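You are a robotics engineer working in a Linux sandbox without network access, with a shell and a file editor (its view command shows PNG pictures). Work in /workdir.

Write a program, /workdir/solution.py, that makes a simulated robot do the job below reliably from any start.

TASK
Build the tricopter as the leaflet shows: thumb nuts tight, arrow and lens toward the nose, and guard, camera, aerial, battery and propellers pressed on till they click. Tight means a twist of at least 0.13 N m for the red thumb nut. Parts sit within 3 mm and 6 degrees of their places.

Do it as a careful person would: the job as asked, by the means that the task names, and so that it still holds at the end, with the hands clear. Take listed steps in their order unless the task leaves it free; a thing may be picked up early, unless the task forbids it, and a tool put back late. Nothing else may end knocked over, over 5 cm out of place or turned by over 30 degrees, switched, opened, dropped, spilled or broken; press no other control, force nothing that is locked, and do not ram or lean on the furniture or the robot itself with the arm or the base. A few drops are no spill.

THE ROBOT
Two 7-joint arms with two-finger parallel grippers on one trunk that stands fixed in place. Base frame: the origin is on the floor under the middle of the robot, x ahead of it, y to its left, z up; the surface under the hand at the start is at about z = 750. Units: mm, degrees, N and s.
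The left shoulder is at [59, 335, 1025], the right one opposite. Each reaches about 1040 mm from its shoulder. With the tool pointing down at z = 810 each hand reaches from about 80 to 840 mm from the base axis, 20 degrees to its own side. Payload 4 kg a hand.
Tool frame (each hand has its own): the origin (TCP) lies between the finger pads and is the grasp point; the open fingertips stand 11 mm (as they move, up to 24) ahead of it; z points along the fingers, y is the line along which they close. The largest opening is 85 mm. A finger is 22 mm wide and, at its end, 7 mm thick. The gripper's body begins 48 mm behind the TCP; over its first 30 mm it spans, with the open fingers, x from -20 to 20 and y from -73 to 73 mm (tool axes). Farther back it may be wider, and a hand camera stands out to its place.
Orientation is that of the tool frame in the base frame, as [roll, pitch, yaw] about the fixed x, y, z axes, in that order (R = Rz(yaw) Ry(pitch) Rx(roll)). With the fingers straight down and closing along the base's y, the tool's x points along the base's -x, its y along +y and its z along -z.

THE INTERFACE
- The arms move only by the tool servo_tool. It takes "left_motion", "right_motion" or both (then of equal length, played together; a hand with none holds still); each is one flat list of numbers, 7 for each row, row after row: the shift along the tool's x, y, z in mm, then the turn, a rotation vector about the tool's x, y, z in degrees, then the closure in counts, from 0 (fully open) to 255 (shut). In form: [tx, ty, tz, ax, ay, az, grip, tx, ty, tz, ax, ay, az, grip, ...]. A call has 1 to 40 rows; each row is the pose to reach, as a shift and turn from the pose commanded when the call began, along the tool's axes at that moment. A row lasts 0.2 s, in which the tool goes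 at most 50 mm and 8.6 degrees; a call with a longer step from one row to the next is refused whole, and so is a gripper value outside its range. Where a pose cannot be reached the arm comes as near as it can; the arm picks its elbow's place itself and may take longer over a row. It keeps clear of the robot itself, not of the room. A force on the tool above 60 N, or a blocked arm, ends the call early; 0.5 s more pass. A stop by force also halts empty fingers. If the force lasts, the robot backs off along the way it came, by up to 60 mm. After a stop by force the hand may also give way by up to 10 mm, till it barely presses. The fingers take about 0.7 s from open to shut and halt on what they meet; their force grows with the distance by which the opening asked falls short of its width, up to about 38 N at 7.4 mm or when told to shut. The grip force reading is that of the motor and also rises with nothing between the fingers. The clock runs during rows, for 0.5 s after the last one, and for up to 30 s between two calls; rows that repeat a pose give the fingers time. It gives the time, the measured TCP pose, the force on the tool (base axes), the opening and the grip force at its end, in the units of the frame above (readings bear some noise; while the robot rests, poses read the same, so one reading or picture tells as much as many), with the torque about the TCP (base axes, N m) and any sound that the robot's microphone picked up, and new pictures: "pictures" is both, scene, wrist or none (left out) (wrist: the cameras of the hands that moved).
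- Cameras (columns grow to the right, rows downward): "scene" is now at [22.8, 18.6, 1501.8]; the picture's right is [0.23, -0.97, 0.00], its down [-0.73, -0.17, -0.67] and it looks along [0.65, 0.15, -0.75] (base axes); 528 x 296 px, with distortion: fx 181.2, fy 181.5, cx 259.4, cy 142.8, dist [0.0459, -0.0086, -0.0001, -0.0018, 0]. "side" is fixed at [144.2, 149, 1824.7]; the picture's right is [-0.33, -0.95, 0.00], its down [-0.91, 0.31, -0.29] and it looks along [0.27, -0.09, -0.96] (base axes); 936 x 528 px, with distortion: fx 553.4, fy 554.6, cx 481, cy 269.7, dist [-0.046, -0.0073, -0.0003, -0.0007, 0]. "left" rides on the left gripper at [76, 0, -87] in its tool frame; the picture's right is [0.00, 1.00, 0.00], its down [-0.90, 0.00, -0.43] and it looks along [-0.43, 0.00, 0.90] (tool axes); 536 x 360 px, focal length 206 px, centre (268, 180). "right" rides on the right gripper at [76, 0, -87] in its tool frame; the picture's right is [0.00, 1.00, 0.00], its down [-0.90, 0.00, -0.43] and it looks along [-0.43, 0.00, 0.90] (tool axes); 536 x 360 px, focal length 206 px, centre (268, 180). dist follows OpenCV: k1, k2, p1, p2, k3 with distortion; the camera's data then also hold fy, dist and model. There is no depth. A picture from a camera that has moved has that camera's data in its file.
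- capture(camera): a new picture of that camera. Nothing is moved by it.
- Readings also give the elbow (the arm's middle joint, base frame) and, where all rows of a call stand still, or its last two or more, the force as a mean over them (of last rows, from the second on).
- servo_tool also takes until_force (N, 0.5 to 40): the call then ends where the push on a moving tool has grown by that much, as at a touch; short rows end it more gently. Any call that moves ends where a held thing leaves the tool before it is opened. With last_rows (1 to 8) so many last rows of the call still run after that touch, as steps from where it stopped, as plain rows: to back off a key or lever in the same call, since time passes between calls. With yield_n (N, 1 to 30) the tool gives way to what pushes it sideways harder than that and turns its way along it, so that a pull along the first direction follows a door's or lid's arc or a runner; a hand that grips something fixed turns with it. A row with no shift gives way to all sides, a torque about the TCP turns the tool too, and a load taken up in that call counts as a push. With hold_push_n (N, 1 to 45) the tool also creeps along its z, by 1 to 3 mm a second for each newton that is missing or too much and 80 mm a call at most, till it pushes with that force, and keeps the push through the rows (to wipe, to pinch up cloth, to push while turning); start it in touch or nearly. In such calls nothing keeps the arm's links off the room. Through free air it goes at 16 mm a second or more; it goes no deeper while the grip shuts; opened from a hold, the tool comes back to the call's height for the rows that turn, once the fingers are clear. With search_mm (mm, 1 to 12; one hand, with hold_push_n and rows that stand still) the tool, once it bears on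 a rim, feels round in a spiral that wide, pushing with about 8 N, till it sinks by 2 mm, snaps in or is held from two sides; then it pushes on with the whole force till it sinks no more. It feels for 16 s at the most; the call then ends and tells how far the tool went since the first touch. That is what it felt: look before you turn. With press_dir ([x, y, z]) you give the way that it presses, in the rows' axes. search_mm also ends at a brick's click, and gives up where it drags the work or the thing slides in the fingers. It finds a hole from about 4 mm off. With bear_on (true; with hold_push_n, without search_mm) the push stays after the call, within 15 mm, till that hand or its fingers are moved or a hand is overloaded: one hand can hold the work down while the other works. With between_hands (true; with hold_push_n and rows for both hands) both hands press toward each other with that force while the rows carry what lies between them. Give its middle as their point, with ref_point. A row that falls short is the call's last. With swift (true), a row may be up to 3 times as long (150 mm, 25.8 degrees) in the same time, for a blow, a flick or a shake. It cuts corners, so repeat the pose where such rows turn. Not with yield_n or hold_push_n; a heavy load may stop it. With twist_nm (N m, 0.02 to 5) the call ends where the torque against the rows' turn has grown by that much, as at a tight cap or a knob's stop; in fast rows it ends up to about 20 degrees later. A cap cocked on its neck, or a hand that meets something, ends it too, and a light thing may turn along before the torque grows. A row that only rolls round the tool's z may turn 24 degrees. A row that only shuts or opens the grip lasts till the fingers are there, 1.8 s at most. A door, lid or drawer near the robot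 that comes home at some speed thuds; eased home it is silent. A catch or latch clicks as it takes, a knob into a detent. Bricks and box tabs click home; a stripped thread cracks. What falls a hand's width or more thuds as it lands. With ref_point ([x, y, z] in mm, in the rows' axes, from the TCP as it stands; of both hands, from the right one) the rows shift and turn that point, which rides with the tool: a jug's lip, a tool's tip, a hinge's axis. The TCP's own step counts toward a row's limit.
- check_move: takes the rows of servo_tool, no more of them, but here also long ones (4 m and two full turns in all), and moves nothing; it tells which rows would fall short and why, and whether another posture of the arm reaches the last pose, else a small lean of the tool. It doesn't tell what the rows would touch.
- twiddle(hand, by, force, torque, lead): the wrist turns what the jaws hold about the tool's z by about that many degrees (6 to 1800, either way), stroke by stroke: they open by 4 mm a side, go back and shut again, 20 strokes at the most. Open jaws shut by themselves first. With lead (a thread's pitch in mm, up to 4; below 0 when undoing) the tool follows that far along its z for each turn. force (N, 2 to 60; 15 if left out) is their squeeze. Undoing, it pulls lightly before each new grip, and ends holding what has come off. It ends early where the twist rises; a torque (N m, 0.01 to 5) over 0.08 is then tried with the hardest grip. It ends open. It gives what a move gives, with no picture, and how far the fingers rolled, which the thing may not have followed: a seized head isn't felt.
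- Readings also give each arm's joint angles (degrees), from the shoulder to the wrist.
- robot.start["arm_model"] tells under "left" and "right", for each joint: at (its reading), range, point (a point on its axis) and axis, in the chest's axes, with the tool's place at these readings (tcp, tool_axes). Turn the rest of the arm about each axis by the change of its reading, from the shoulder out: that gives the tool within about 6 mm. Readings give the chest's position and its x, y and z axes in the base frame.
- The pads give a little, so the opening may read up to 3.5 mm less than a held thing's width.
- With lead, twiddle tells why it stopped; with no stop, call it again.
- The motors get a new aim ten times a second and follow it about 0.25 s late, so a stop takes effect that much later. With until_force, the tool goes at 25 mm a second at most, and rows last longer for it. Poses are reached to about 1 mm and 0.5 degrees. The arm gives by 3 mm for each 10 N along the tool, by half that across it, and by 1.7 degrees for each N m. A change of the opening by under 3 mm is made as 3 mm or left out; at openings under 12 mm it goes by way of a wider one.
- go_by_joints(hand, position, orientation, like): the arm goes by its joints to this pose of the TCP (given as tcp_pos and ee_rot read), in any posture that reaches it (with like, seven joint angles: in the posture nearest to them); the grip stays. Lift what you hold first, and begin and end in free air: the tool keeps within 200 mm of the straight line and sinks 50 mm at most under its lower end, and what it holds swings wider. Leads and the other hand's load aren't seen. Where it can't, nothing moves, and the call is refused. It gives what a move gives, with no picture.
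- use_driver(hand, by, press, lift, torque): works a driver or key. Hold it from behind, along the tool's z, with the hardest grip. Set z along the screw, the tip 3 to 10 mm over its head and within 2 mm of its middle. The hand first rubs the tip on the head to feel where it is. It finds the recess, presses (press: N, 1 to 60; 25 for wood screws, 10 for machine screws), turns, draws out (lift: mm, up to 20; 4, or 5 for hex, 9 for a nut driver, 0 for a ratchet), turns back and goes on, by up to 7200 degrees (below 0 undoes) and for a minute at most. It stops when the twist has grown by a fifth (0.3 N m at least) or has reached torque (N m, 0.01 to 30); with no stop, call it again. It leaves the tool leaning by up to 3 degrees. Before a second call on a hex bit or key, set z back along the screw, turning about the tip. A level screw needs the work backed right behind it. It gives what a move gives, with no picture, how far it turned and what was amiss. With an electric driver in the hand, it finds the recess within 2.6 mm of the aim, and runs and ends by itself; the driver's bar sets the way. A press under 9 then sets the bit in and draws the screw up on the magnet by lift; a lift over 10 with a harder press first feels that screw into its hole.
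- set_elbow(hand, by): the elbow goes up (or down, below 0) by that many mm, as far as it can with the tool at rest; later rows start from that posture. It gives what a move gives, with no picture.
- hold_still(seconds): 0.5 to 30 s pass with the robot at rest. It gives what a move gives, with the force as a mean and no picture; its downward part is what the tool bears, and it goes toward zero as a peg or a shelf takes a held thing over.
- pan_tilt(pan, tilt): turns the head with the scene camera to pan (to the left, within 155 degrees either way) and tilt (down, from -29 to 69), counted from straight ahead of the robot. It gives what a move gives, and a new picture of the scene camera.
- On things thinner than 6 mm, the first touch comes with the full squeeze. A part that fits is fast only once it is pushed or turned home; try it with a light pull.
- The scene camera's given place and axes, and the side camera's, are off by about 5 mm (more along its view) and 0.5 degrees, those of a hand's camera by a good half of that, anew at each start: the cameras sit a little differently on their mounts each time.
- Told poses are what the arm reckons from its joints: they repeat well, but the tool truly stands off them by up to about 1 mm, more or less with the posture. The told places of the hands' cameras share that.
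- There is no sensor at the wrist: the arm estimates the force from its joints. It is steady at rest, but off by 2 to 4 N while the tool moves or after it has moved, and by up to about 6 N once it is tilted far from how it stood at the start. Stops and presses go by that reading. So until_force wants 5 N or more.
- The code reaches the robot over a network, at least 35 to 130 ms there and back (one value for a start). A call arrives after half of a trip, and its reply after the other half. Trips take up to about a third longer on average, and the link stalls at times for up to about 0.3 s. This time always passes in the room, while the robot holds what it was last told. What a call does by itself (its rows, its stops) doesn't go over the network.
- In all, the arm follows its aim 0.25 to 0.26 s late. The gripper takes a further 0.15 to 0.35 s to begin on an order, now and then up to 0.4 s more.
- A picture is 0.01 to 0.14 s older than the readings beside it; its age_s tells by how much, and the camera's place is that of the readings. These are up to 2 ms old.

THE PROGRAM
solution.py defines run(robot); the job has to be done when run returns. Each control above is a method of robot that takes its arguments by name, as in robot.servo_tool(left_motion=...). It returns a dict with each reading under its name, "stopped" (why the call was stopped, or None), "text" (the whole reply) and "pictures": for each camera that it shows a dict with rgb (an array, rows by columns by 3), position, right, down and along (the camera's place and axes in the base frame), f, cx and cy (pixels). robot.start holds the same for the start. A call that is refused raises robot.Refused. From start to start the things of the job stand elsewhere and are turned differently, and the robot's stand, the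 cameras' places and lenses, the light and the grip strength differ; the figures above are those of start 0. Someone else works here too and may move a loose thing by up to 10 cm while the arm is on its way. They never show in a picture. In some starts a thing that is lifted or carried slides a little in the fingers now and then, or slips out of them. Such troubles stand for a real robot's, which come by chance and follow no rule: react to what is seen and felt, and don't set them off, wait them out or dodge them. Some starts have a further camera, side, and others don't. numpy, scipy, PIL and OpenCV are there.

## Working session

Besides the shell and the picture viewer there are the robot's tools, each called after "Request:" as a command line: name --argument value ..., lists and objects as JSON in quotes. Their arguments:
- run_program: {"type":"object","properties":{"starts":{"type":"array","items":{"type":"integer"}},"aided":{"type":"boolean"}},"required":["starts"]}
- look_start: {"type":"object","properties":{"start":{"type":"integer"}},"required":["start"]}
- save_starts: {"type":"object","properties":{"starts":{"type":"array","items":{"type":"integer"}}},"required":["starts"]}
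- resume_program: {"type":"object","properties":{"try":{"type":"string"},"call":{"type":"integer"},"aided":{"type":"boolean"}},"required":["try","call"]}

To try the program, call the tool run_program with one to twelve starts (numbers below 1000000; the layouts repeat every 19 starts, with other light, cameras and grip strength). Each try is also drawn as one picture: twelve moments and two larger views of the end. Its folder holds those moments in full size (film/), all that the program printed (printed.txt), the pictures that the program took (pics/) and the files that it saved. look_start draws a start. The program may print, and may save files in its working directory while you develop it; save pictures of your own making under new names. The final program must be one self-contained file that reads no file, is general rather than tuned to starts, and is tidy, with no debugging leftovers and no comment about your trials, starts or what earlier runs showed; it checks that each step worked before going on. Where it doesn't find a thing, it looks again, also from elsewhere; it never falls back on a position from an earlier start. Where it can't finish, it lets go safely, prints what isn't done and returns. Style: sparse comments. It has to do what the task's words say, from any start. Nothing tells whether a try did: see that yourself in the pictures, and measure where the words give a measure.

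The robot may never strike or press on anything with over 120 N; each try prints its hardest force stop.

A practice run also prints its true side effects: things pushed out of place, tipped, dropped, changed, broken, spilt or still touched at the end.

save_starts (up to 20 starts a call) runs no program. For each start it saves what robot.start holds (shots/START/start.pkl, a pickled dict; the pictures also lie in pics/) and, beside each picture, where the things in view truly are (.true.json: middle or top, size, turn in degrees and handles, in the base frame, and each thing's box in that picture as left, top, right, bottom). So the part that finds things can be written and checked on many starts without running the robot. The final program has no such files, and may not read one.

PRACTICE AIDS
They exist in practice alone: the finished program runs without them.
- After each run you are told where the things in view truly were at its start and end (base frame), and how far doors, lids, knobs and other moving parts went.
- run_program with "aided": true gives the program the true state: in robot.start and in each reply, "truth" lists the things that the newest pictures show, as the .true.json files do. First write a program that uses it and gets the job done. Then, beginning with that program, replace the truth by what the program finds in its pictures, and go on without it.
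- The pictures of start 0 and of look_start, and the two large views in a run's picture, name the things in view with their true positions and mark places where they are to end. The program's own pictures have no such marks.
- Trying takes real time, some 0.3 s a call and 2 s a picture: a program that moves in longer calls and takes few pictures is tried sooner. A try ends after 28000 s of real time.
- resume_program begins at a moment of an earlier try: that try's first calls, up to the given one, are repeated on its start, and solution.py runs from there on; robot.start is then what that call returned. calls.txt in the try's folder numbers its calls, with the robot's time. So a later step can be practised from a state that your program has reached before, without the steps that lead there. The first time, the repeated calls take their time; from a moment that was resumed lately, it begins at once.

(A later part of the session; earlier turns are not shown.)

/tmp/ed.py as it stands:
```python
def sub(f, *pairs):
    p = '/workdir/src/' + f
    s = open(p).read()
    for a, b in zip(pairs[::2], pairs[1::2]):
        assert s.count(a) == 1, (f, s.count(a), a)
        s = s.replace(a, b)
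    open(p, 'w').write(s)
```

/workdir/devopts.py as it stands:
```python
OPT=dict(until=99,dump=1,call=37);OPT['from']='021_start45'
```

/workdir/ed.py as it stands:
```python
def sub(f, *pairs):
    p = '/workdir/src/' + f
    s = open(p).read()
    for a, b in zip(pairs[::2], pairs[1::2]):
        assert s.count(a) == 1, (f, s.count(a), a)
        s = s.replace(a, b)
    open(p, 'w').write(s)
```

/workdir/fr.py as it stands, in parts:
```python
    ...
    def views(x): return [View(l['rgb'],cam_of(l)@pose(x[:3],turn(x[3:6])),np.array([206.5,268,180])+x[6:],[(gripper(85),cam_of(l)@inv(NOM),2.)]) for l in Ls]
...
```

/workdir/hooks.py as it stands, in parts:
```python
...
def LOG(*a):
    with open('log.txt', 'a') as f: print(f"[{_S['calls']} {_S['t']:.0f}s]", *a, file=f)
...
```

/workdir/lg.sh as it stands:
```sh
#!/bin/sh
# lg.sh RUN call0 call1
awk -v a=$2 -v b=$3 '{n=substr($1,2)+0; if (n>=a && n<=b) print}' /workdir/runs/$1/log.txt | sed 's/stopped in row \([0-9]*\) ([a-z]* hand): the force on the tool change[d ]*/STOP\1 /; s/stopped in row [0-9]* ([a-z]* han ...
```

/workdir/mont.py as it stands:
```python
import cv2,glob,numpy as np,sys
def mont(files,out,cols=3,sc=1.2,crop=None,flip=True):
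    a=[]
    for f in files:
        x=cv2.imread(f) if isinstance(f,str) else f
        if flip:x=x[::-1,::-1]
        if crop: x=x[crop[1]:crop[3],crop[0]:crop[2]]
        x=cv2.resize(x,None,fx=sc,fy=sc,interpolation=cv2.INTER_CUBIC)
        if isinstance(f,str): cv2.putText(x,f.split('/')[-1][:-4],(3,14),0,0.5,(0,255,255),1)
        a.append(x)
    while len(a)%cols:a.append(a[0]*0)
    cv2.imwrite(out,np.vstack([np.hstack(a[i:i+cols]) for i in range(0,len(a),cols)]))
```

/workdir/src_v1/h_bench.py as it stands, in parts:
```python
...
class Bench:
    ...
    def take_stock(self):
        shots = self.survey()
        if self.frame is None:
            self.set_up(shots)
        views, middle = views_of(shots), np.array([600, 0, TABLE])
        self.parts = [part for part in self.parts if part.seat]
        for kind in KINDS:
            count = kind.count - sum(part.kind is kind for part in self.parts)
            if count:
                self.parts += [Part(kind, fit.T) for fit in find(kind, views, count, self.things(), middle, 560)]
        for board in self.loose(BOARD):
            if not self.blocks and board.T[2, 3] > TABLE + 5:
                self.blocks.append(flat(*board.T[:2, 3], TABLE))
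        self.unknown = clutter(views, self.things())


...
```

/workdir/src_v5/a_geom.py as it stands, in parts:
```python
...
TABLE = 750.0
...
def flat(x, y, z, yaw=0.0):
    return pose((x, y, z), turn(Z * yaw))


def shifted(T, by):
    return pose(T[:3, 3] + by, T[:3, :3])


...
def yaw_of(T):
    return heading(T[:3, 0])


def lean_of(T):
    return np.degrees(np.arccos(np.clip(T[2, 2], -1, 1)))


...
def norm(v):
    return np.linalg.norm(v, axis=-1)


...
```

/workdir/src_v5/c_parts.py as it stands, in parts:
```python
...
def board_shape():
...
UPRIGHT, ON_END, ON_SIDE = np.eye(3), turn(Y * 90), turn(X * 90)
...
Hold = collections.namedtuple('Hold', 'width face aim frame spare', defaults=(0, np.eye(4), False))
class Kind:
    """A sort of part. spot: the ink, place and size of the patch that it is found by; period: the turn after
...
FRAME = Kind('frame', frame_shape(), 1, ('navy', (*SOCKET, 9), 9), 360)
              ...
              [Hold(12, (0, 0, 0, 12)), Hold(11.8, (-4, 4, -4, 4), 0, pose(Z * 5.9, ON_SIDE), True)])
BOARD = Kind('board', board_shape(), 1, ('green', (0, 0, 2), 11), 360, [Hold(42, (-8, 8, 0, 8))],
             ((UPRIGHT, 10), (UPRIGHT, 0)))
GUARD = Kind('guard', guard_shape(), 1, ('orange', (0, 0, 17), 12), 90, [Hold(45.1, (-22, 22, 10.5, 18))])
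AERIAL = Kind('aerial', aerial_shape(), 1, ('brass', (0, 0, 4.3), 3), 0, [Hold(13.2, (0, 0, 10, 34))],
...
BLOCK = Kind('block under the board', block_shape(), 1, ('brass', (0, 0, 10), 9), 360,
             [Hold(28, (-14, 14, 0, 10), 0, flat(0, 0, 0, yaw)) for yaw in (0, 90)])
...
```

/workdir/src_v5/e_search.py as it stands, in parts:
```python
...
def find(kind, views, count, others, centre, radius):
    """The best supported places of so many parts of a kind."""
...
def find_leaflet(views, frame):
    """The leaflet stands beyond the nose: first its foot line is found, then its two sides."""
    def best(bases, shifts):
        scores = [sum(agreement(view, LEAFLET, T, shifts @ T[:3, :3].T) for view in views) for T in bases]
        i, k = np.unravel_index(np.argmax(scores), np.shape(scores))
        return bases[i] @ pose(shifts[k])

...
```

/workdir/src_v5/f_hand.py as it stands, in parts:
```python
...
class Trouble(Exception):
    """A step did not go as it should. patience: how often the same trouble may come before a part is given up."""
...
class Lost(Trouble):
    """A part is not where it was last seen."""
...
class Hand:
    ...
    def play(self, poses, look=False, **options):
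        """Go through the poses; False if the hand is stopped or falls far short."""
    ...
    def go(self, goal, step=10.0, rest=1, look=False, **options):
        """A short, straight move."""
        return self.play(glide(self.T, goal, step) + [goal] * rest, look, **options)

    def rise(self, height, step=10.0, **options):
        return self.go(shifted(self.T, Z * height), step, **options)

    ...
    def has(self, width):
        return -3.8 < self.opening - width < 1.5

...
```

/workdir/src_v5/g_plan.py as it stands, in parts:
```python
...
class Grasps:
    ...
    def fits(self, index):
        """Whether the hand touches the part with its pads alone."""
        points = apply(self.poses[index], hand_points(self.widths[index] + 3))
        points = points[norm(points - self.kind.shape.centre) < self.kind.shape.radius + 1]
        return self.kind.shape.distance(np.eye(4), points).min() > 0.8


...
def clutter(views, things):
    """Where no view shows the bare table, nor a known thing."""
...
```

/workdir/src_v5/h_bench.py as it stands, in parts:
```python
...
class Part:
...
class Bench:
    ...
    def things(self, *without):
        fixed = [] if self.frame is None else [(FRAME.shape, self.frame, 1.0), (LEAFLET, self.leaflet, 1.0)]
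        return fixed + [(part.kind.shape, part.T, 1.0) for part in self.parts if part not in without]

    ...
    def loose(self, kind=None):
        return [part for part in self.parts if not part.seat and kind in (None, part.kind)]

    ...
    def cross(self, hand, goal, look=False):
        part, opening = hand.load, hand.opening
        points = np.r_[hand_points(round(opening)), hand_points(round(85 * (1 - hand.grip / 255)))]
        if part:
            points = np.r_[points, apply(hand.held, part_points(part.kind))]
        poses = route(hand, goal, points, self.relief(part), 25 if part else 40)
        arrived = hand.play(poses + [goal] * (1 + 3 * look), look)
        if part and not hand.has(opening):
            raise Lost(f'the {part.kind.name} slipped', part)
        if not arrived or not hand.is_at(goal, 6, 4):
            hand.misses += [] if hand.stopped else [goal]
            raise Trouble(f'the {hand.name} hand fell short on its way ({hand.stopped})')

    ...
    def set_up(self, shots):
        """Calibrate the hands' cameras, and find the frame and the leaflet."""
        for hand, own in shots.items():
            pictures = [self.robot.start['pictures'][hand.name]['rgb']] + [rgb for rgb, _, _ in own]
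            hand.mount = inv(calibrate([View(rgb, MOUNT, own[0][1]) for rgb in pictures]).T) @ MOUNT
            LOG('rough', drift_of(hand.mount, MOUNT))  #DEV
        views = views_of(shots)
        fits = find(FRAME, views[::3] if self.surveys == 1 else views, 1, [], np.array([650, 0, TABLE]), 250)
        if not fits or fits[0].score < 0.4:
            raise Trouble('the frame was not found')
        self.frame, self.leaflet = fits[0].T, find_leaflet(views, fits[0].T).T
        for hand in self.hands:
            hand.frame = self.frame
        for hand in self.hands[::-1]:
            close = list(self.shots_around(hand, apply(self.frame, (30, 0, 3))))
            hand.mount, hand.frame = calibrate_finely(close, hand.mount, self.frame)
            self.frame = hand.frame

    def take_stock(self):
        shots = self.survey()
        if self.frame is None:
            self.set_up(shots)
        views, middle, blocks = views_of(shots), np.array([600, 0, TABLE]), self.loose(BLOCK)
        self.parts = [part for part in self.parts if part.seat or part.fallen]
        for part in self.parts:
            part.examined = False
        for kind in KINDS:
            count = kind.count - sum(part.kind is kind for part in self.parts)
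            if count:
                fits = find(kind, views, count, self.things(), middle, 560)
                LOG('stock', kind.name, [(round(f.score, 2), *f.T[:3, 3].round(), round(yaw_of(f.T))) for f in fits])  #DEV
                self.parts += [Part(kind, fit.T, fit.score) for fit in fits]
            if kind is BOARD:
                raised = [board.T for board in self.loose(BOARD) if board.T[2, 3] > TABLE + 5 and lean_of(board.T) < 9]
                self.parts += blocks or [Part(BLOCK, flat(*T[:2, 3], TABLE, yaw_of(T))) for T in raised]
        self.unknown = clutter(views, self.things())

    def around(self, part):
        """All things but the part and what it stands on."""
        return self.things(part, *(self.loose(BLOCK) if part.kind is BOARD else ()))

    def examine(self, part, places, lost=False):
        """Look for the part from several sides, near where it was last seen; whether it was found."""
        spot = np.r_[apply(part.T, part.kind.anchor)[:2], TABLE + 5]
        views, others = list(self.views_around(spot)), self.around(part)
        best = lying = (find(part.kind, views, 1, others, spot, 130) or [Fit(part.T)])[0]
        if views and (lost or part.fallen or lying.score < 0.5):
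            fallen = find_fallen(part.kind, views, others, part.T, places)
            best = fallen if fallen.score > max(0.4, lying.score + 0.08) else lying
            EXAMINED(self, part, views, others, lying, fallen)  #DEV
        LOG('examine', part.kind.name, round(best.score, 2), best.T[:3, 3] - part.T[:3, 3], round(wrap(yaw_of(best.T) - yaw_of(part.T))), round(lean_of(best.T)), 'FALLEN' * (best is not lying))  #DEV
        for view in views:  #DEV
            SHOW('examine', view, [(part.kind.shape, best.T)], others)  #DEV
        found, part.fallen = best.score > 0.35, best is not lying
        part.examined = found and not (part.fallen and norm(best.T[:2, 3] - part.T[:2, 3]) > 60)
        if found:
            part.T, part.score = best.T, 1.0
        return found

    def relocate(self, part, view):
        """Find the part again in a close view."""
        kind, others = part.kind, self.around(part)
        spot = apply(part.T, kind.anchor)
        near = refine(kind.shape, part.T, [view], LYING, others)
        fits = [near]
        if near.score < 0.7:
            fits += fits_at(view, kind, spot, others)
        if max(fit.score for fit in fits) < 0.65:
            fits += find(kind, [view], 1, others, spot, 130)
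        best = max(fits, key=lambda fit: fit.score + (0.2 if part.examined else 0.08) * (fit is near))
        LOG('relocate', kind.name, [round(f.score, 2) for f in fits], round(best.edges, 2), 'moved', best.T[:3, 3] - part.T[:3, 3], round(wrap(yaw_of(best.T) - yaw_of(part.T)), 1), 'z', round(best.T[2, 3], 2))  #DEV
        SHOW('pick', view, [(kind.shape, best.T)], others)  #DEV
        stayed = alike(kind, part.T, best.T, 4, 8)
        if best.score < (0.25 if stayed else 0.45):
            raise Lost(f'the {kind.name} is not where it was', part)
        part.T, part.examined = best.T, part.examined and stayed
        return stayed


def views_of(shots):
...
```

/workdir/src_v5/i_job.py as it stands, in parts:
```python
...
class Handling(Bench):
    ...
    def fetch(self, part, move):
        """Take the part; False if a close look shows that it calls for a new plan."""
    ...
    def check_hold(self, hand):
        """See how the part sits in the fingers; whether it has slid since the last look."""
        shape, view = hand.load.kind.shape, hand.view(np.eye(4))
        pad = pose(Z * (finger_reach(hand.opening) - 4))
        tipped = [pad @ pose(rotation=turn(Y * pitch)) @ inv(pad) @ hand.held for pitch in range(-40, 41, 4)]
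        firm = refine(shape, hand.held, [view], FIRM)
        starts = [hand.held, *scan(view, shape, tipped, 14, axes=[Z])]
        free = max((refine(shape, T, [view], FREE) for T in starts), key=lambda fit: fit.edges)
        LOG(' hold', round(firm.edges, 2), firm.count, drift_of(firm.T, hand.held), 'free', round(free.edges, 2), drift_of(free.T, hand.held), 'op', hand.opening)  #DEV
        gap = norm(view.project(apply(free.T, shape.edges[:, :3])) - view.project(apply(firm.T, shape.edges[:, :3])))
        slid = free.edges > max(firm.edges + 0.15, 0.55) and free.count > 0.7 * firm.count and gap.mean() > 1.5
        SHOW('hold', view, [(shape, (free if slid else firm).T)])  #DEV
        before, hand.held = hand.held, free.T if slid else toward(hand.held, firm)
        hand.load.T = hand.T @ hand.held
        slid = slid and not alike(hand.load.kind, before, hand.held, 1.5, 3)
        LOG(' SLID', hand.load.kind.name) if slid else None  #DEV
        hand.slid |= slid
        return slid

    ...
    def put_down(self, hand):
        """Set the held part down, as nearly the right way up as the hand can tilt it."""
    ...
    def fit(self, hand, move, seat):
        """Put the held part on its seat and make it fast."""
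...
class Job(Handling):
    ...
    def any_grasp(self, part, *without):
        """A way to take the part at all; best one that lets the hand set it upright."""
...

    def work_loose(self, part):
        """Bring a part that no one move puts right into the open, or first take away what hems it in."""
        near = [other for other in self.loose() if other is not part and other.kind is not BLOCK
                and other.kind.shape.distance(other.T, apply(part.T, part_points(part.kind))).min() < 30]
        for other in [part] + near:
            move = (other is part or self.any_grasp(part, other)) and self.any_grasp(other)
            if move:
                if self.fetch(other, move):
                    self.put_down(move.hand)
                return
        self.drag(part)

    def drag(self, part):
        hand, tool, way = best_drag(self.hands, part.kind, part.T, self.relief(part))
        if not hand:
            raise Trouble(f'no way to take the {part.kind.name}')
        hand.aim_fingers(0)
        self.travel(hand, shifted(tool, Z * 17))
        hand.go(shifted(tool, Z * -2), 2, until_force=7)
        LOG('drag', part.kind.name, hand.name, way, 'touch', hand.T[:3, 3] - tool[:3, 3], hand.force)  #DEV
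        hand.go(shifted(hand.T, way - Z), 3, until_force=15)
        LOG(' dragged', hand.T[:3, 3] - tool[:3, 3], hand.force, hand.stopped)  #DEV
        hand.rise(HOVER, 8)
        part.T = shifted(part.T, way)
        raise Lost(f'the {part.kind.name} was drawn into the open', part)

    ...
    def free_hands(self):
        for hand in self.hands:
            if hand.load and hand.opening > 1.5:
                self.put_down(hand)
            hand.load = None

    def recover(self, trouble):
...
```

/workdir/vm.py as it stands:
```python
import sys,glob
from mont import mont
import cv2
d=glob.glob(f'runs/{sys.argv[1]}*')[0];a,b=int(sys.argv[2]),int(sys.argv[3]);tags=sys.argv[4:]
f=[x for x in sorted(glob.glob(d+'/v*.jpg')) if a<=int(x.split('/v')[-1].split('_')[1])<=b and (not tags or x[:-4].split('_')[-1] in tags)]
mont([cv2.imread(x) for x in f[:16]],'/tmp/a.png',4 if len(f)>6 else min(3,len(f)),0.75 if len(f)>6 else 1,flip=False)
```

```bash
cd /workdir; ls runs/020_start12 | head -5; ls runs/02[01]*/v*_hold.pkl | wc -l; cat src/e_search.py
```

```text
calls.txt
ex_74.pkl
film
film.png
log.txt
0


# ---------------------------------------------------------------- finding

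LYING = (6, 6, 0.6, 0.3, 0.3, 10)


def grid(xs, ys):
    return np.stack([*np.meshgrid(xs, ys, indexing='ij'), np.zeros((len(xs), len(ys)))], -1)


def blurred(image, sigma):
    return cv2.GaussianBlur(image, (0, 0), sigma)


def lookup(image, pixels, *layer):
    u, v = np.rint(np.moveaxis(pixels, -1, 0)).astype(int)
    return np.float32(image[(*layer, np.clip(v, 0, image.shape[-2] - 1), np.clip(u, 0, image.shape[-1] - 1))])


def agreement(view, shape, T, shifts, others=()):
    """How well the picture shows the shape at T, for each of the shifts."""
    points, _, normal, _ = outline_in(view, shape, T, others, 150)
    if len(points) < 10:
        return np.zeros(len(shifts))
    layer = np.rint(np.arctan2(normal[:, 1], normal[:, 0]) * 8 / np.pi).astype(int) % 8
    edges = lookup(view.edge_maps(), view.project(points + shifts[:, None]), layer).mean(1)
    points, inks = paint_in(view, shape, T, others)
    colours = [lookup(view.ink_map(ink), view.project(points[inks == ink] + shifts[:, None])).mean(1)
               for ink in np.unique(inks)]
    return (edges + 0.1) * (0.2 + np.mean(colours or [0.5], axis=0))


def scan(view, shape, poses, span, others=(), axes=(X, Y), keep=4):
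    """The few best places near the given poses, to start a fit from."""
    step = max(1.0, norm(view.eye - poses[0][:3, 3]) / view.lens[0] * 1.2)
    steps = np.arange(-np.ceil(span / step), np.ceil(span / step) + 1) * step
    shifts, found = np.array(list(itertools.product(steps, repeat=len(axes)))) @ np.array(axes), []
    for T in poses:
        scores = agreement(view, shape, T, shifts, others)
        found.append((scores.max(), shifted(T, shifts[scores.argmax()])))
    chosen = []
    found.sort(key=lambda item: -item[0])
    for score, T in found:
        if (len(chosen) < keep and score > max(0.15, 0.7 * found[0][0])
                and all(norm(turn_of(inv(T) @ U)) > 35 or abs(T[2, 3] - U[2, 3]) > 5 for U in chosen)):
            chosen.append(T)
    return chosen


def calibrate(views):
    """The camera's true place on the hand, from views (in the tool's frame) of the open fingers."""
    outline, steps = jaw_outline(), np.arange(-12, 12.1, 1.0)
    shifts = np.array(list(itertools.product(steps, steps[6:-6], steps)))
    scores = np.concatenate([sum(agreement(view, outline, np.eye(4), some) for view in views)
                             for some in np.array_split(shifts, 8)])
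    fits = []
    for _ in range(4):
        start = shifts[scores.argmax()]
        scores[norm(shifts - start) < 3] = 0
        fits.append(refine(outline, pose(start), views, (5, 5, 5, 0.4, 0.4, 0.4), reaches=(7, 5, 3, 2, 1.5, 1.5),
                           prior=np.eye(4)))
    return max(fits, key=lambda fit: fit.score)


def calibrate_finely(shots, mount, frame):
    """The camera's place on the hand and the frame's on the table, from shots that show the frame and the fingers."""
    outline, level = jaw_outline(), flat(*frame[:2, 3], TABLE, yaw_of(frame))
    views = [View(rgb, tool @ mount, lens, [(gripper(85), tool, 2.0)]) for rgb, lens, tool in shots]
    bare = [View(rgb, mount, lens) for rgb, lens, _ in shots]
    for reach in (5, 4, 3, 2, 1.5, 1.5):
        terms = []
        for view, plain, (_, _, tool) in zip(views, bare, shots):
            view.camera, plain.camera = tool @ mount, mount
            points, gain, offset, merit = edge_terms(view, FRAME.shape, frame, (), reach)
            own = -levers(apply(inv(tool), points), gain @ tool[:3, :3], mount[:3, 3])
            terms.append((np.c_[own, levers(points, gain, frame[:3, 3])], offset, merit))
            points, gain, offset, merit = edge_terms(plain, outline, np.eye(4), (), reach)
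            own = -levers(points, gain, mount[:3, 3])
            terms.append((np.c_[own, 0 * own], offset, 0.15 * merit))
        step, _, hits = robust_step(terms, (5, 5, 5, 0.5, 0.5, 0.5, 5, 5, 0.15, 0.1, 0.1, 3),
                                    np.r_[drift_of(mount, MOUNT), drift_of(frame, level)], reach)
        mount, frame = nudged(mount, step[:6]), nudged(frame, step[6:])
    LOG('fine', drift_of(mount, MOUNT), 'frame', drift_of(frame, np.eye(4)))  #DEV
    for view in views:  #DEV
        LOG('  ', round(refine(FRAME.shape, frame, [view], (.01,) * 6, reaches=(1.5,)).score, 2), drift_of(refine(FRAME.shape, frame, [view], (2, 2, 2, .1, .1, 2)).T, frame))  #DEV
    return mount, frame


def gathering(view, kind, points, others):
    """How much the kind's ink gathers at each point of a level 2 mm grid."""
    ink = view.ink_map(kind.ink)
    if INKS[kind.ink] == 'any':
        ink = ink * view.edge_maps().max(0)
    elif INKS[kind.ink] == 'dark':
        ink = -0.7 * np.log(view.rgb.max(-1) + 0.1)
    ink, free = view.spread(ink, points), view.spread(view.mask(others), points)
    near, wide = (blurred(ink * free, kind.blur * k) / (blurred(free, kind.blur * k) + 0.1) for k in (0.5, 1.5))
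    return (near - wide) * free


def spots(view, kind, centre, radius, others):
    """Places on the table where the kind's ink gathers, each with how clear it is."""
    steps = np.arange(-radius - 20, radius + 20, 2.0)
    points = grid(steps, steps) + [*centre[:2], TABLE + kind.anchor[2]]
    ground = view.spread(view.ink_map(INKS.index('table')), points)
    response = gathering(view, kind, points, others) * ramp(blurred(ground, 15), 0.1, 0.4)
    peaks = response == cv2.dilate(response, np.ones((2 * int(kind.blur) + 1,) * 2))
    peaks &= (response > 0.07) & (norm(points[..., :2] - centre[:2]) < radius)
    return list(zip(points[peaks], response[peaks] * ramp(norm(points[peaks] - view.eye), 700, 250)))


def fits_at(view, kind, spot, others):
    """Fits of a part of this kind, lying in any way at about that spot."""
    poses, fits = [], []
    for rest in kind.rests:
        period = kind.period if rest[2, 2] ** 2 > 0.9 else 360
        step = np.clip(300 / kind.shape.radius, 3, 15)
        yaws = np.arange(-21, 22, step) if kind is FRAME else np.arange(0, period or 1, step)
        level = view.on_level(view.project(spot), TABLE + apply(rest, kind.anchor)[2])
        poses += [flat(*level[:2], TABLE, yaw) @ rest for yaw in yaws]
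    for T in scan(view, kind.shape, poses, 3 + kind.blur, others):
        fits.append(refine(kind.shape, T, [view], LYING, others))
        fits[-1].score *= ramp(seen_share(view, kind.shape, fits[-1].T, others), 0.1, 0.8)
    return fits


def alike(kind, A, B, shift=6.0, angle=20.0):
    """Whether two poses put a part of this kind in the same place."""
    if norm(apply(A, kind.shape.centre) - apply(B, kind.shape.centre)) > shift:
        return False
    gap = inv(A) @ B
    return lean_of(gap) < angle and (not kind.period or abs(wrap(yaw_of(gap), kind.period)) < angle)


def overlaps(shape, T, others, apart=11):
    points = apply(T, shape.centre + 0.6 * (np.r_[shape.corners, [shape.centre]] - shape.centre))
    return any((other.distance(U, points) < 0).mean() > 0.15 or norm(apply(U, other.centre) - points[-1]) < apart
               for other, U, _ in others if norm(apply(U, other.centre) - points[-1]) < other.radius + shape.radius)


def find(kind, views, count, others, centre, radius):
    """The best supported places of so many parts of a kind."""
    leads = [(clear, spot, view) for view in views for spot, clear in spots(view, kind, centre, radius, others)]
    tried, fits, distinct, chosen = [], [], [], []
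    for _, spot, view in sorted(leads, key=lambda lead: -lead[0]):
        if len(tried) < 4 * count + len(views) + 2 and sum(norm(spot - other) < 15 for other in tried) < 2:
            tried.append(spot)
            fits += fits_at(view, kind, spot, others)
    for fit in sorted(fits, key=lambda fit: -fit.score):
        if (len(distinct) < 2 * count + 4 and fit.score > 0.25 and not overlaps(kind.shape, fit.T, others)
                and not any(alike(kind, fit.T, other.T) for other in distinct)):
            distinct.append(fit)
    for fit in sorted((cross_check(fit, kind, views, others) for fit in distinct), key=lambda fit: -fit.score):
        taken = [(kind.shape, other.T, 0) for other in chosen]
        if len(chosen) < count and not overlaps(kind.shape, fit.T, taken):
            chosen.append(fit)
    return chosen


def seen_share(view, shape, T, others=()):
    return view.sees(apply(T, shape.edges[::7, :3]), others).mean()


def cross_check(fit, kind, views, others):
    """The fit again, over all views that have a good sight of the place."""
    views = [view for view in views if seen_share(view, kind.shape, fit.T, others) > 0.9
             and norm(view.eye - fit.T[:3, 3]) < 420]
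    if len(views) < 2:
        fit.score *= 0.85
        return fit
    joint = refine(kind.shape, fit.T, views, LYING, others)
    singles = [refine(kind.shape, joint.T, [view], (2, 2, 0.6, 0.3, 0.3, 2), others, (3, 2, 1.5)) for view in views]
    joint.score = np.mean([single.score for single in singles])
    return joint


def box(*spans):
    return np.array(list(itertools.product(*spans)))


def narrow(kind, views, poses, shifts):
    """The likeliest poses near the given ones, by a search from coarse to fine."""
    random, shape, pivot = np.random.default_rng(0), kind.shape, pose(kind.shape.centre)
    for span, spread in ((3, min(12, 250 / shape.radius)), (2, min(6, 120 / shape.radius)), (0, 0)):
        found, best = [], []
        for T in poses:
            room = apply(T, shape.corners)[:, 2].min() - TABLE
            T, room = shifted(T, Z * max(0, -room - shifts[:, 2].max() / 2)), max(room, -shifts[:, 2].max() / 2)
            above = shifts[room + shifts[:, 2] > -2]
            scores = sum(agreement(view, shape, T, above) for view in views)
            found.append((scores.max(), shifted(T, above[scores.argmax()])))
        for _, T in sorted(found, key=lambda item: -item[0]):
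            if len(best) < 8 and not any(alike(kind, T, other, 6, 400 / max(20, shape.radius)) for other in best):
                best.append(T)
        poses = best + [T @ pivot @ pose(rotation=turn(by)) @ inv(pivot)
                        for T in best for by in random.normal(0, spread, (16, 3))]
        shifts = box(*[np.linspace(-span, span, 5)] * 3)
    return best


def inked_poses(kind, views, others, last):
    """Poses, any way up, at the spots where the part's ink gathers."""
    steps, poses = np.arange(-130, 131, 2.0), []
    levels = np.array([grid(steps, steps) + [*last[:2, 3], TABLE + z] for z in range(5, 50, 6)])
    like = [(shape, T, margin) for shape, T, margin in others
            if shape is LEAFLET or kind.ink in shape.paint[:, 6] or INKS[kind.ink] not in HUES]
    votes = sum(np.array([gathering(view, kind, points, like) for points in levels]) for view in views)
    rotations = [turn(Z * yaw) for yaw in range(0, kind.period or 1, 6)]
    rotations += list(Rotation.from_quat(np.random.default_rng(0).normal(size=(150 + kind.period, 4))).as_matrix())
    least, shifts = 0.4 * votes.max(), box(*[np.linspace(-1, 1, 5) * (2 + kind.blur / 2)] * 3)
    for _ in range(3):
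        if votes.max() > least:
            spot = levels[np.unravel_index(votes.argmax(), votes.shape)]
            votes[norm(levels - spot) < 25] = 0
            poses += narrow(kind, views, [pose(spot - R @ kind.anchor, R) for R in rotations], shifts)
    return poses


def dropped_poses(kind, views, last):
    """Poses under the last one: a large part keeps about its bearing, a small one may land on any side."""
    centre, steps, poses = np.r_[apply(last, kind.shape.centre)[:2], TABLE + 20], np.arange(-36, 37, 3.0), []
    if kind.shape.radius > 25:
        rotations = [turn(tilt) @ turn(Z * yaw) @ last[:3, :3] for yaw in range(-24, 25, 6)
                     for tilt in (0 * X, 12 * X, -12 * X, 12 * Y, -12 * Y)]
    else:
        rotations = [turn(Z * yaw) @ turn(side) for yaw in range(0, 360, 20)
                     for side in (0 * X, 90 * X, -90 * X, 90 * Y, 180 * Y)]
    for T in (pose(centre - R @ kind.shape.centre, R) for R in rotations):
        if not any(alike(kind, T, other, 1, 4) for other in poses):
            poses.append(T)
    return narrow(kind, views, poses, box(steps, steps, np.arange(-14, 19, 4.0)))


def find_fallen(kind, views, others, last, places):
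    """The best fit of a part that may lie any way up, also on other things, near its last pose or in its places."""

    def best_of(poses):
        fits = [refine(kind.shape, T, views, (4, 4, 4, 8, 8, 8), others) for T in poses]
        fits = [cross_check(fit, kind, views, others) for fit in fits if not overlaps(kind.shape, fit.T, others, 4)
                and apply(fit.T, kind.shape.corners)[:, 2].min() > TABLE - 2.5]
        return max(fits + [Fit(last)], key=lambda fit: fit.score)

    near = [shifted(T, Z * rise) for T in places for rise in (0, 4) if norm(T[:2, 3] - last[:2, 3]) < 60]
    best = best_of([last, *near, *inked_poses(kind, views, others, last)])
    if best.score < 0.62:
        best = max(best, best_of(dropped_poses(kind, views, last)), key=lambda fit: fit.score)
    if kind is SLEEVE and lean_of(best.T) > 90:
        best.T = best.T @ pose(2 * kind.shape.centre, turn(X * 180))
    return best


def find_leaflet(views, frame):
    """The leaflet stands beyond the nose: first its foot line is found, then its two sides."""

    def best(bases, shifts):
        scores = [sum(agreement(view, LEAFLET, T, shifts @ T[:3, :3].T) for view in views) for T in bases]
        i, k = np.unravel_index(np.argmax(scores), np.shape(scores))
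        return bases[i] @ pose(shifts[k])

    T = best([frame @ flat(260, 0, 0, yaw) for yaw in range(-16, 17)],
             grid(np.arange(-90, 90, 2.0), np.arange(-120, 121, 40.0)).reshape(-1, 3))
    for span in (200, 40):
        T = best([T @ flat(0, 0, 0, yaw) for yaw in (-0.7, 0, 0.7)],
                 grid(np.arange(-4, 5, 2.0), np.arange(-span, span + 1, 2.0)).reshape(-1, 3))
    return refine(LEAFLET, T, views, (5, 5, 0.5, 0.1, 2, 1))ls: cannot access 'runs/02[01]*/v*_hold.pkl': No such file or directory
```

```bash
cd /workdir; cat > /tmp/e.py <<'E'
from ed import sub
sub('h_bench.py',
"""        if part and not hand.has(opening):
            raise Lost(f'the {part.kind.name} slipped', part)
""","""        if part and not hand.has(opening):
            reached = np.argmin([norm(T[:3, 3] - hand.T[:3, 3]) for T in poses])
            part.T = poses[max(0, reached - 1)] @ hand.held
            raise Lost(f'the {part.kind.name} slipped', part)
""",
"""        fits = find(FRAME, views[::3] if self.surveys == 1 else views, 1, [], np.array([650, 0, TABLE]), 250)
        if not fits or fits[0].score < 0.4:
            raise Trouble('the frame was not found')
        self.frame, self.leaflet = fits[0].T, find_leaflet(views, fits[0].T).T
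""","""        fits = (fit for some in (views[::3], views) for fit in find(FRAME, some, 1, [], np.array([650, 0, TABLE]), 250))
        frame = next((fit.T for fit in fits if fit.score > 0.4), None)
        if frame is None:
            raise Trouble('the frame was not found')
        self.frame, self.leaflet = frame, find_leaflet(views, frame).T
""",
"""        views, middle, blocks = views_of(shots), np.array([600, 0, TABLE]), self.loose(BLOCK)
""","""        views, middle = views_of(shots), np.array([600, 0, TABLE])
        blocks = [block for block in self.loose(BLOCK) if block.score]
""",
"""                raised = [board.T for board in self.loose(BOARD) if board.T[2, 3] > TABLE + 5 and lean_of(board.T) < 9]
                self.parts += blocks or [Part(BLOCK, flat(*T[:2, 3], TABLE, yaw_of(T))) for T in raised]
        self.unknown = clutter(views, self.things())
""","""                self.parts += blocks
                self.note_block()
        self.unknown = clutter(views, self.things())

    def note_block(self):
        \"\"\"A board that lies level above the table has the block under it.\"\"\"
        for board in self.loose(BOARD):
            if not board.fallen and abs(board.T[2, 3] - TABLE - 10) < 3 and lean_of(board.T) < 5:
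                self.parts = [part for part in self.parts if part.kind is not BLOCK]
                self.parts.append(Part(BLOCK, flat(*board.T[:2, 3], TABLE, yaw_of(board.T))))
""",
"""        if found:
            part.T, part.score = best.T, 1.0
        return found
""","""        part.T, part.score = (best.T, 1.0) if found else (part.T, 0.0)
        if part.kind is BOARD:
            self.note_block()
        return found
""",
"""        part.T, part.examined = best.T, part.examined and stayed
""","""        part.T, part.examined = best.T, part.examined and stayed
        if kind is BOARD:
            self.note_block()
""")
sub('i_job.py',
"""        slid = free.edges > max(firm.edges + 0.15, 0.55) and free.count > 0.7 * firm.count and gap.mean() > 1.5
""","""        doubt = min(1.0, 60 / max(1, firm.count))
        slid = (free.edges > max(firm.edges + 0.05 + 0.2 * doubt, 0.55) and free.count > 0.7 * firm.count
                and gap.mean() > min(1.5, 2.5 * doubt))
        LOG('   gap', gap.mean().round(2), slid) if free.edges > firm.edges + 0.06 else None  #DEV
""",
"""        for other in [part] + near:
            move = (other is part or self.any_grasp(part, other)) and self.any_grasp(other)
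            if move:
                if self.fetch(other, move):
                    self.put_down(move.hand)
                return
        self.drag(part)
""","""        move, taken = self.any_grasp(part), part
        for other in [] if move else sorted(near, key=lambda other: not self.any_grasp(part, other)):
            if not move:
                move, taken = self.any_grasp(other), other
        if not move:
            self.drag(part)
        elif self.fetch(taken, move):
            self.put_down(move.hand)
""",
"""        hand.go(shifted(tool, Z * -2), 2, until_force=7)
        LOG('drag'""","""        hand.go(shifted(tool, Z * -4), 2, until_force=7)
        LOG('drag'""",
"""        hand.go(shifted(hand.T, way - Z), 3, until_force=15)
""","""        hand.rise(-2, 2)
        hand.go(shifted(hand.T, way), 3, until_force=15)
""",
"""            if hand.load and hand.opening > 1.5:
                self.put_down(hand)
            hand.load = None
""","""            part, hand.load = hand.load, None
            if part:
                hand.play([hand.T] * 5)
                if hand.opening > 1.5:
                    hand.load = part
                    self.put_down(hand)
""")
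sub('c_parts.py',
"""BOARD = Kind('board', board_shape(), 1, ('green', (0, 0, 2), 11), 360, [Hold(42, (-8, 8, 0, 8))],
             ((UPRIGHT, 10), (UPRIGHT, 0)))""",
"""BOARD = Kind('board', board_shape(), 1, ('green', (0, 0, 2), 11), 360,
             [Hold(42, (-8, 8, 0, 8)), Hold(42, (-21, 21, 0, 1.9), 0, flat(0, 0, 0, 90), True)],
             ((UPRIGHT, 10), (UPRIGHT, 0)))""")
E
PYTHONPATH=/workdir python /tmp/e.py; ./build.sh; ./lg.sh 021_start40 384 412 200; cat t25.py
```

```text
2225 solution.py
[385 946s] examine board 0.82 [-0.19  0.04  0.24] 0 0 
[385 946s] CHECKPOINT 11 real 1779
[385 946s] fetch board right cost 2.1 tip [0. 0. 2.] at [651.24 -84.33 760.25]
[386 954s] relocate board [0.91] 0.91 moved [ 0.09 -0.06  0.24] 0.1 z 760.49
[389 959s]  shut: op 42.0 of 42 err [-0.44  0.26  0.49] f [ 0.  -0.8  0. ] 39.5
[389 959s]  taken 0.84 0.99 224 [ 0.44 -0.33  0.11 -0.03  0.13 -0.02]
[390 962s] TROUBLE Lost the board slipped
[391 966s] TROUBLE Lost the board slipped
[395 985s]   lying (0.27, array([624.,  42., 764.]), 0) fallen (0.72, array([625.,  41., 763.]), 26) truth []
[395 985s] examine board 0.72 [ 29.77 107.66 -10.8 ] 0 26 FALLEN
[395 985s] CHECKPOINT 11 real 1846
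[401 1030s]   lying (0.34, array([624.,  41., 764.]), 0) fallen (0.66, array([624.,  40., 763.]), 25) truth []
[401 1030s] examine board 0.66 [-0.45 -0.24 -0.01] 0 25 FALLEN
[401 1030s] CHECKPOINT 11 real 1927
[403 1066s] drag board left [18.79 -6.84  0.  ] touch [-0.3   0.08 -0.86] [0.  1.  2.9]
[404 1069s]  dragged [18.1  -6.22 -3.26] [-1.   1.3  1.2] None
[405 1071s] TROUBLE Lost the board was drawn into the open
[409 1088s]   lying (0.63, array([627.,  37., 760.]), 0) fallen (0.8, array([627.,  37., 757.]), 7) truth []
[409 1088s] examine board 0.8 [-15.9    2.17  -6.33] 1 7 FALLEN
[409 1088s] CHECKPOINT 11 real 2045
[409 1088s] TROUBLE Trouble no way to take the board
exec(open('t24.py').read().split("if __name__")[0])
for run,call in CASES:
    job=load_job(run,call);p=the_part(job) or (job.loose(GUARD)[0] if call>100 else min(job.loose(SLEEVE),key=lambda p:norm(p.T[:3,3]-job.frame[:3,3])))
    t0=time.time();h,T,w=best_drag(job.hands,p.kind,p.T,job.relief(p))
    print(run,call,h and (h.name,(T[:3,3]-apply(p.T,p.kind.shape.centre)).round(),round(lean_and_yaw(T)[1]),w.round()),round(time.time()-t0),flush=True)
```

```bash
cd /workdir; cat > /tmp/e.py <<'E'
from ed import sub
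sub('h_bench.py',
"""            if kind is BOARD:
                self.parts += blocks
                self.note_block()
""","""            if kind is BOARD:
                self.parts += blocks
                if not blocks:
                    self.note_block()
""")
E
PYTHONPATH=/workdir python /tmp/e.py; ./build.sh; echo "OPT=dict(until=12,dump=1,call=395);OPT['from']='021_start40'" > devopts.py
```

```text
2226 solution.py
```

Request:
resume_program --try "021_start40" --call 395

```text
start 40: the program ran to its end; ended at 1142 s after 31 calls; force stops 0; side effects: none; picture: runs/023_start40/film.png
truly, at the start (base frame, mm): motor arm middle [547.0, 185.0, 768.0], turned 173.0 degrees; motor arm middle [486.0, 314.0, 768.0], turned -73.0 degrees; motor arm middle [413.0, 198.0, 768.0], turned -18.0 degrees; clamp plate middle [607.0, 363.0, 756.0], turned 180.0 degrees; damper sleeve middle [457.0, 8.0, 756.0], turned 167.0 degrees; damper sleeve middle [711.0, -124.0, 756.0], turned 140.0 degrees; damper sleeve middle [602.0, 268.0, 756.0], turned -66.0 degrees; damper sleeve middle [719.0, -195.0, 756.0], turned 25.0 degrees; flight board middle [651.0, -85.0, 764.0], turned -110.0 degrees; red thumb nut middle [418.0, 319.0, 757.0], turned -101.0 degrees; red thumb nut middle [681.0, 260.0, 757.0], turned -113.0 degrees; red thumb nut middle [694.0, 357.0, 757.0], turned 141.0 degrees; board guard middle [649.0, -207.0, 760.0], turned 176.0 degrees; small camera middle [808.0, -249.0, 760.0], turned 123.0 degrees; flight battery middle [564.0, -129.0, 759.0], turned -79.0 degrees; stub aerial middle [636.0, -11.0, 756.0], turned 82.0 degrees
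truly, at the end (base frame, mm): motor arm middle [551.0, 145.0, 768.0], turned 90.0 degrees; motor arm middle [552.0, 15.0, 768.0], turned -88.0 degrees; motor arm middle [486.0, 80.0, 768.0], turned 180.0 degrees; clamp plate middle [543.0, 80.0, 768.0], turned -90.0 degrees; damper sleeve middle [625.0, 64.0, 760.0], turned -178.0 degrees; damper sleeve middle [593.0, 96.0, 760.0], turned 140.0 degrees; damper sleeve middle [625.0, 96.0, 760.0], turned -97.0 degrees; damper sleeve middle [592.0, 64.0, 760.0], turned 175.0 degrees; flight board middle [609.0, 80.0, 770.0], turned -90.0 degrees; red thumb nut middle [551.0, 117.0, 773.0], turned 173.0 degrees; red thumb nut middle [514.0, 80.0, 773.0], turned 171.0 degrees; red thumb nut middle [551.0, 43.0, 773.0], turned 61.0 degrees; board guard middle [649.0, -207.0, 760.0], turned 176.0 degrees; small camera middle [808.0, -249.0, 760.0], turned 123.0 degrees; flight battery middle [564.0, -129.0, 759.0], turned -79.0 degrees; stub aerial middle [636.0, -11.0, 756.0], turned 82.0 degrees
the board was left to settle
not done: guard, aerial, camera, battery, left propeller, right propeller, tail propeller
```

```bash
cd /workdir; ./lg.sh 023_start40 1 999 180; python vm.py 023_start40 399 430
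```

```text
[395 985s] resumed /workdir/runs/021_start40/state_985.0_0_0.pkl 985.0
[395 985s] CHECKPOINT 11 real 1464
[401 1012s]   lying (0.35, array([624.,  41., 764.]), 0) fallen (0.67, array([624.,  41., 763.]), 25) truth []
[401 1012s] examine board 0.67 [-0.48 -0.13 -0.12] 0 25 FALLEN
[401 1012s] CHECKPOINT 11 real 1523
[401 1012s] fetch board left cost 7.1 tip [0. 0. 0.] at [624.12  42.21 759.02]
[402 1048s] relocate board [0.47, 0.3, 0.18, 0.11, 0.14] 0.74 moved [-0.04 -0.09  0.15] -0.1 z 759.17
[405 1054s]  shut: op 42.0 of 42 err [0.02 0.02 0.59] f [-0.9  1.3  1.1] 39.1
[405 1054s]  taken 0.8 0.58 235 [ 0.16  0.29 -0.05  0.01  0.01 -0.18]
[406 1059s]  hold 0.88 235 [ 0.02  0.08 -0.01  0.    0.02 -0.08] free 0.88 [ 0.11  0.1  -0.12 -0.25  0.49 -0.29] op 42.0
[408 1064s]  set down [-0.61 -0.06 -0.76] None [-0.3  1.7 -0.8]
[410 1067s] TROUBLE Lost the board was left to settle
[414 1084s]   lying (0.75, array([634., 195., 754.]), 0) fallen (0.75, array([634., 195., 754.]), 0) truth []
[414 1084s] examine board 0.75 [-1.45  0.42 -6.03] 0 0 
[414 1084s] CHECKPOINT 11 real 1615
[414 1084s] fetch board left cost 1.6 tip [0. 0. 2.] at [633.55 195.42 750.06]
[415 1114s] relocate board [0.84] 0.84 moved [0.46 0.02 0.06] 0.0 z 750.12
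[418 1120s]  shut: op 42.0 of 42 err [-0.28 -0.06 -0.24] f [ 1.5  0.6 -0.4] 40.1
[418 1120s]  taken 0.9 0.93 224 [-0.25 -0.04  0.07  0.    0.1   0.01]
[419 1124s]  hold 0.89 224 [-0.11 -0.03  0.04  0.01  0.12  0.09] free 0.9 [-0.2  -0.04  0.1   0.19  0.56  0.24] op 42.0
[419 1124s]  frame 0.88 306 [ 0.08 -0.73  0.24  0.02 -0.03 -0.07] [0.18 0.12 0.23 0.1 ]
[419 1124s]  off [ 0.28 -0.93 -0.24] [0.   0.24 0.21]
[420 1126s]  hold 0.86 224 [-0.04 -0.    0.05  0.01  0.08  0.01] free 0.88 [-0.09 -0.01  0.05  0.09  0.47  0.11] op 42.0
[420 1126s]  frame 0.86 308 [-0.21 -0.18 -0.12  0.01 -0.02  0.03] [0.19 0.12 0.23 0.11]
[420 1126s]  off [ 0.13 -0.04  0.93] [ 0.05 -0.19 -0.3 ]
[422 1131s]  insert board err [ 0.46 -0.87  0.32] [-1.2  1.7  4.5]  
[422 1131s]  done board err [ 0.46 -0.87  0.32] clicked False tight False
[424 1135s]  seated 0.87 0.99 226 [ 0.4  -0.32  1.32 -0.27  0.14 -0.1 ] [0.36 0.1  0.65]
[424 1135s] CHECKPOINT 12 real 1662
```

View /tmp/a.png

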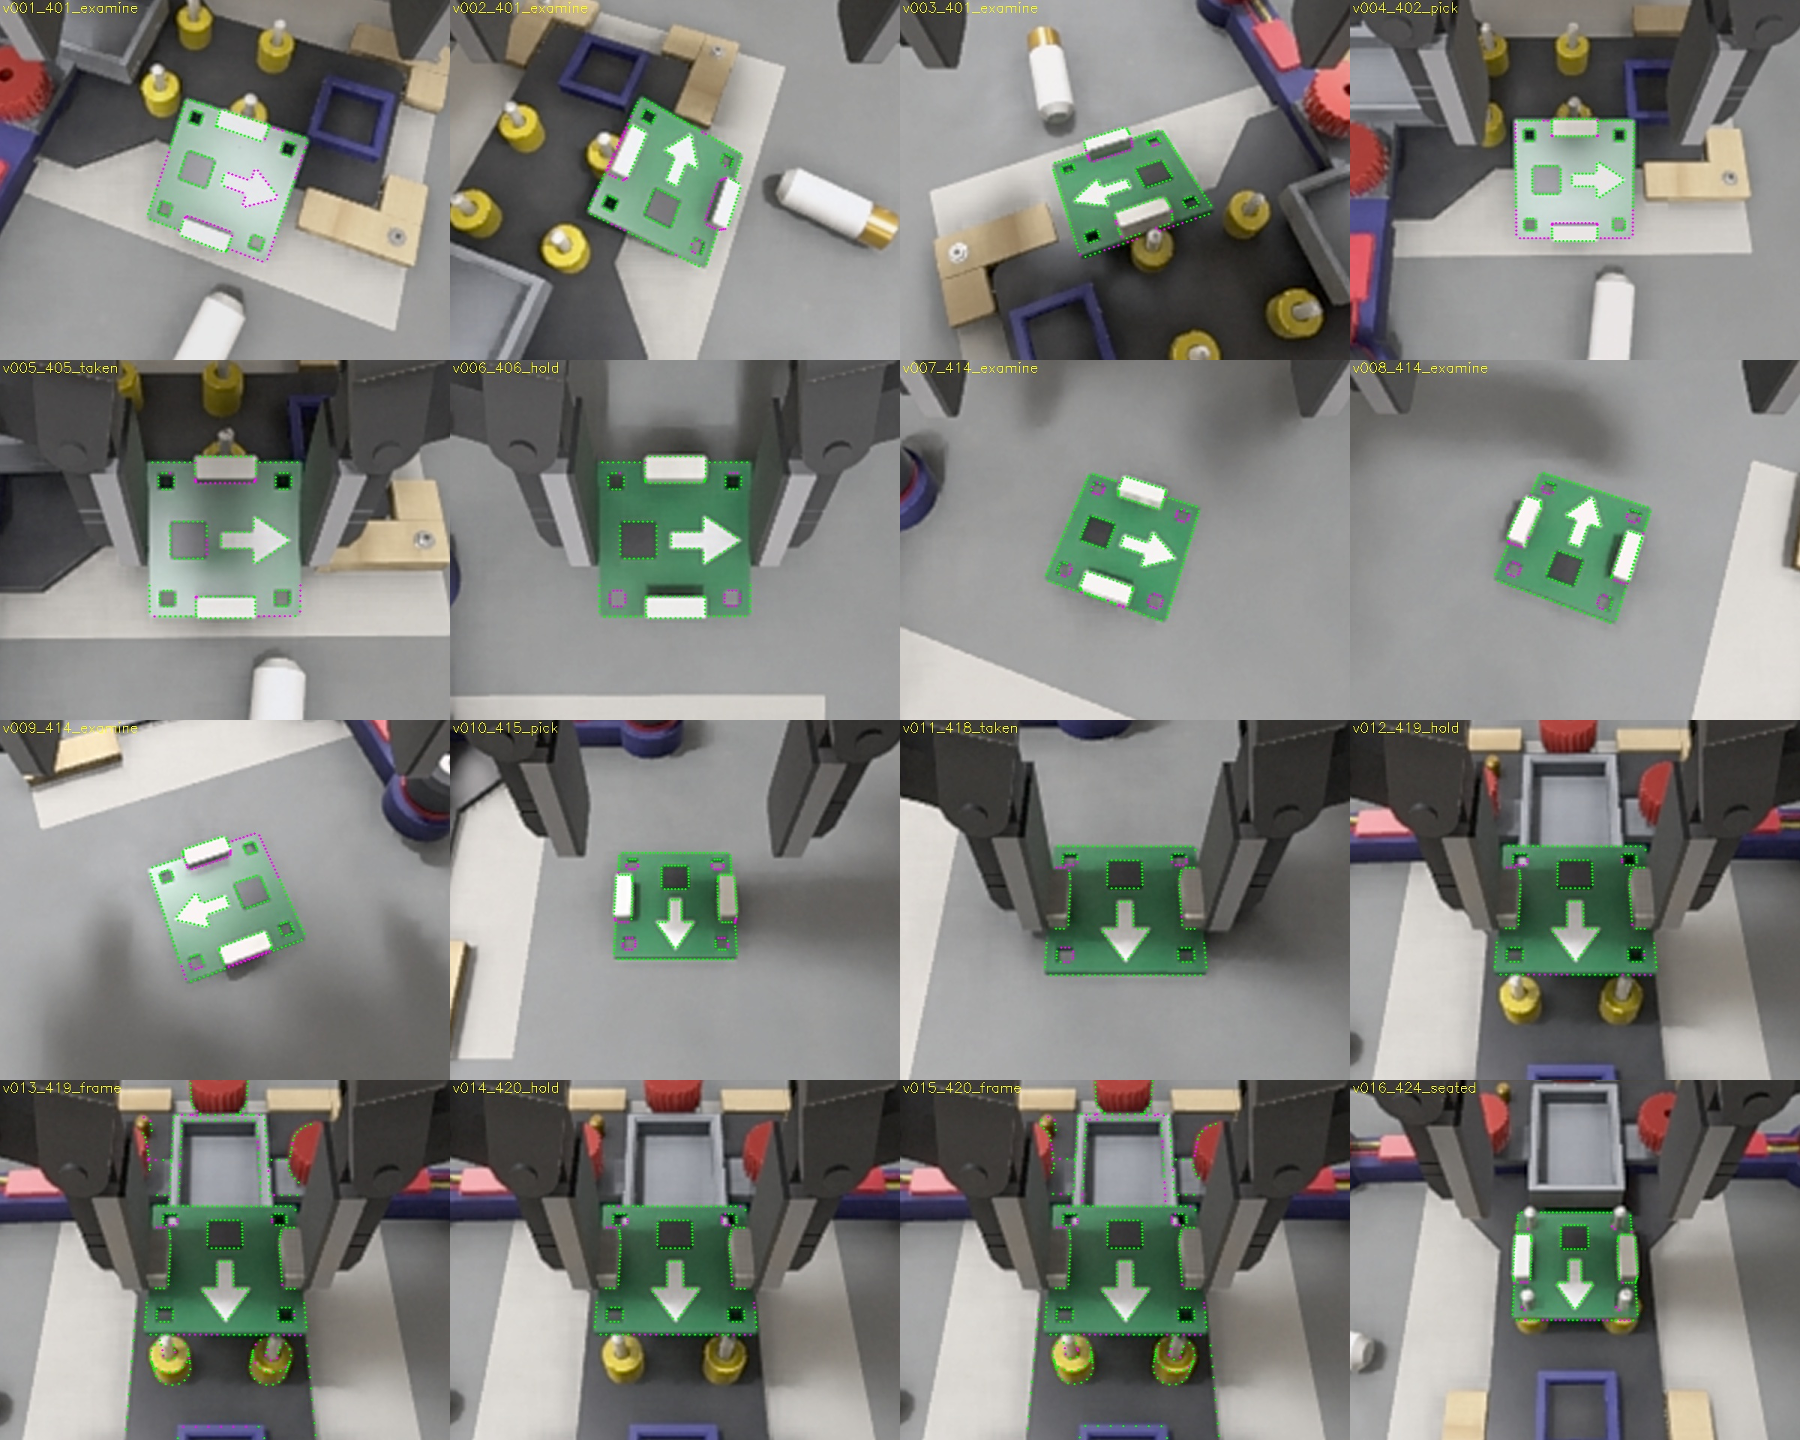

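```bash
cd /workdir; echo "OPT=dict(until=12,dump=1,call=409);OPT['from']='021_start40'" > devopts.py
```

```text
(no output)
```

Request:
resume_program --try "021_start40" --call 409

```text
start 40: the program ran to its end; ended at 1531 s after 74 calls; force stops 0; side effects: none; picture: runs/024_start40/film.png
truly, at the start (base frame, mm): motor arm middle [547.0, 185.0, 768.0], turned 173.0 degrees; motor arm middle [486.0, 314.0, 768.0], turned -73.0 degrees; motor arm middle [413.0, 198.0, 768.0], turned -18.0 degrees; clamp plate middle [607.0, 363.0, 756.0], turned 180.0 degrees; damper sleeve middle [457.0, 8.0, 756.0], turned 167.0 degrees; damper sleeve middle [711.0, -124.0, 756.0], turned 140.0 degrees; damper sleeve middle [602.0, 268.0, 756.0], turned -66.0 degrees; damper sleeve middle [719.0, -195.0, 756.0], turned 25.0 degrees; flight board middle [651.0, -85.0, 764.0], turned -110.0 degrees; red thumb nut middle [418.0, 319.0, 757.0], turned -101.0 degrees; red thumb nut middle [681.0, 260.0, 757.0], turned -113.0 degrees; red thumb nut middle [694.0, 357.0, 757.0], turned 141.0 degrees; board guard middle [649.0, -207.0, 760.0], turned 176.0 degrees; small camera middle [808.0, -249.0, 760.0], turned 123.0 degrees; flight battery middle [564.0, -129.0, 759.0], turned -79.0 degrees; stub aerial middle [636.0, -11.0, 756.0], turned 82.0 degrees
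truly, at the end (base frame, mm): motor arm middle [551.0, 145.0, 768.0], turned 90.0 degrees; motor arm middle [553.0, 15.0, 768.0], turned -88.0 degrees; motor arm middle [486.0, 80.0, 768.0], turned 180.0 degrees; clamp plate middle [544.0, 80.0, 768.0], turned -90.0 degrees; damper sleeve middle [625.0, 64.0, 760.0], turned -177.0 degrees; damper sleeve middle [593.0, 96.0, 760.0], turned 140.0 degrees; damper sleeve middle [625.0, 96.0, 760.0], turned -97.0 degrees; damper sleeve middle [593.0, 64.0, 760.0], turned 175.0 degrees; flight board middle [628.0, 37.0, 757.0], turned -90.0 degrees; red thumb nut middle [551.0, 117.0, 773.0], turned 173.0 degrees; red thumb nut middle [514.0, 80.0, 773.0], turned 171.0 degrees; red thumb nut middle [551.0, 43.0, 773.0], turned 61.0 degrees; board guard middle [649.0, -207.0, 760.0], turned 176.0 degrees; small camera middle [808.0, -249.0, 760.0], turned 123.0 degrees; flight battery middle [564.0, -129.0, 759.0], turned -79.0 degrees; stub aerial middle [625.0, 195.0, 757.0], turned -1.0 degrees
no way to take the board
no way to take the board
no way to take the board
no way to take the board
not done: board, guard, aerial, camera, battery, left propeller, right propeller, tail propeller
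```

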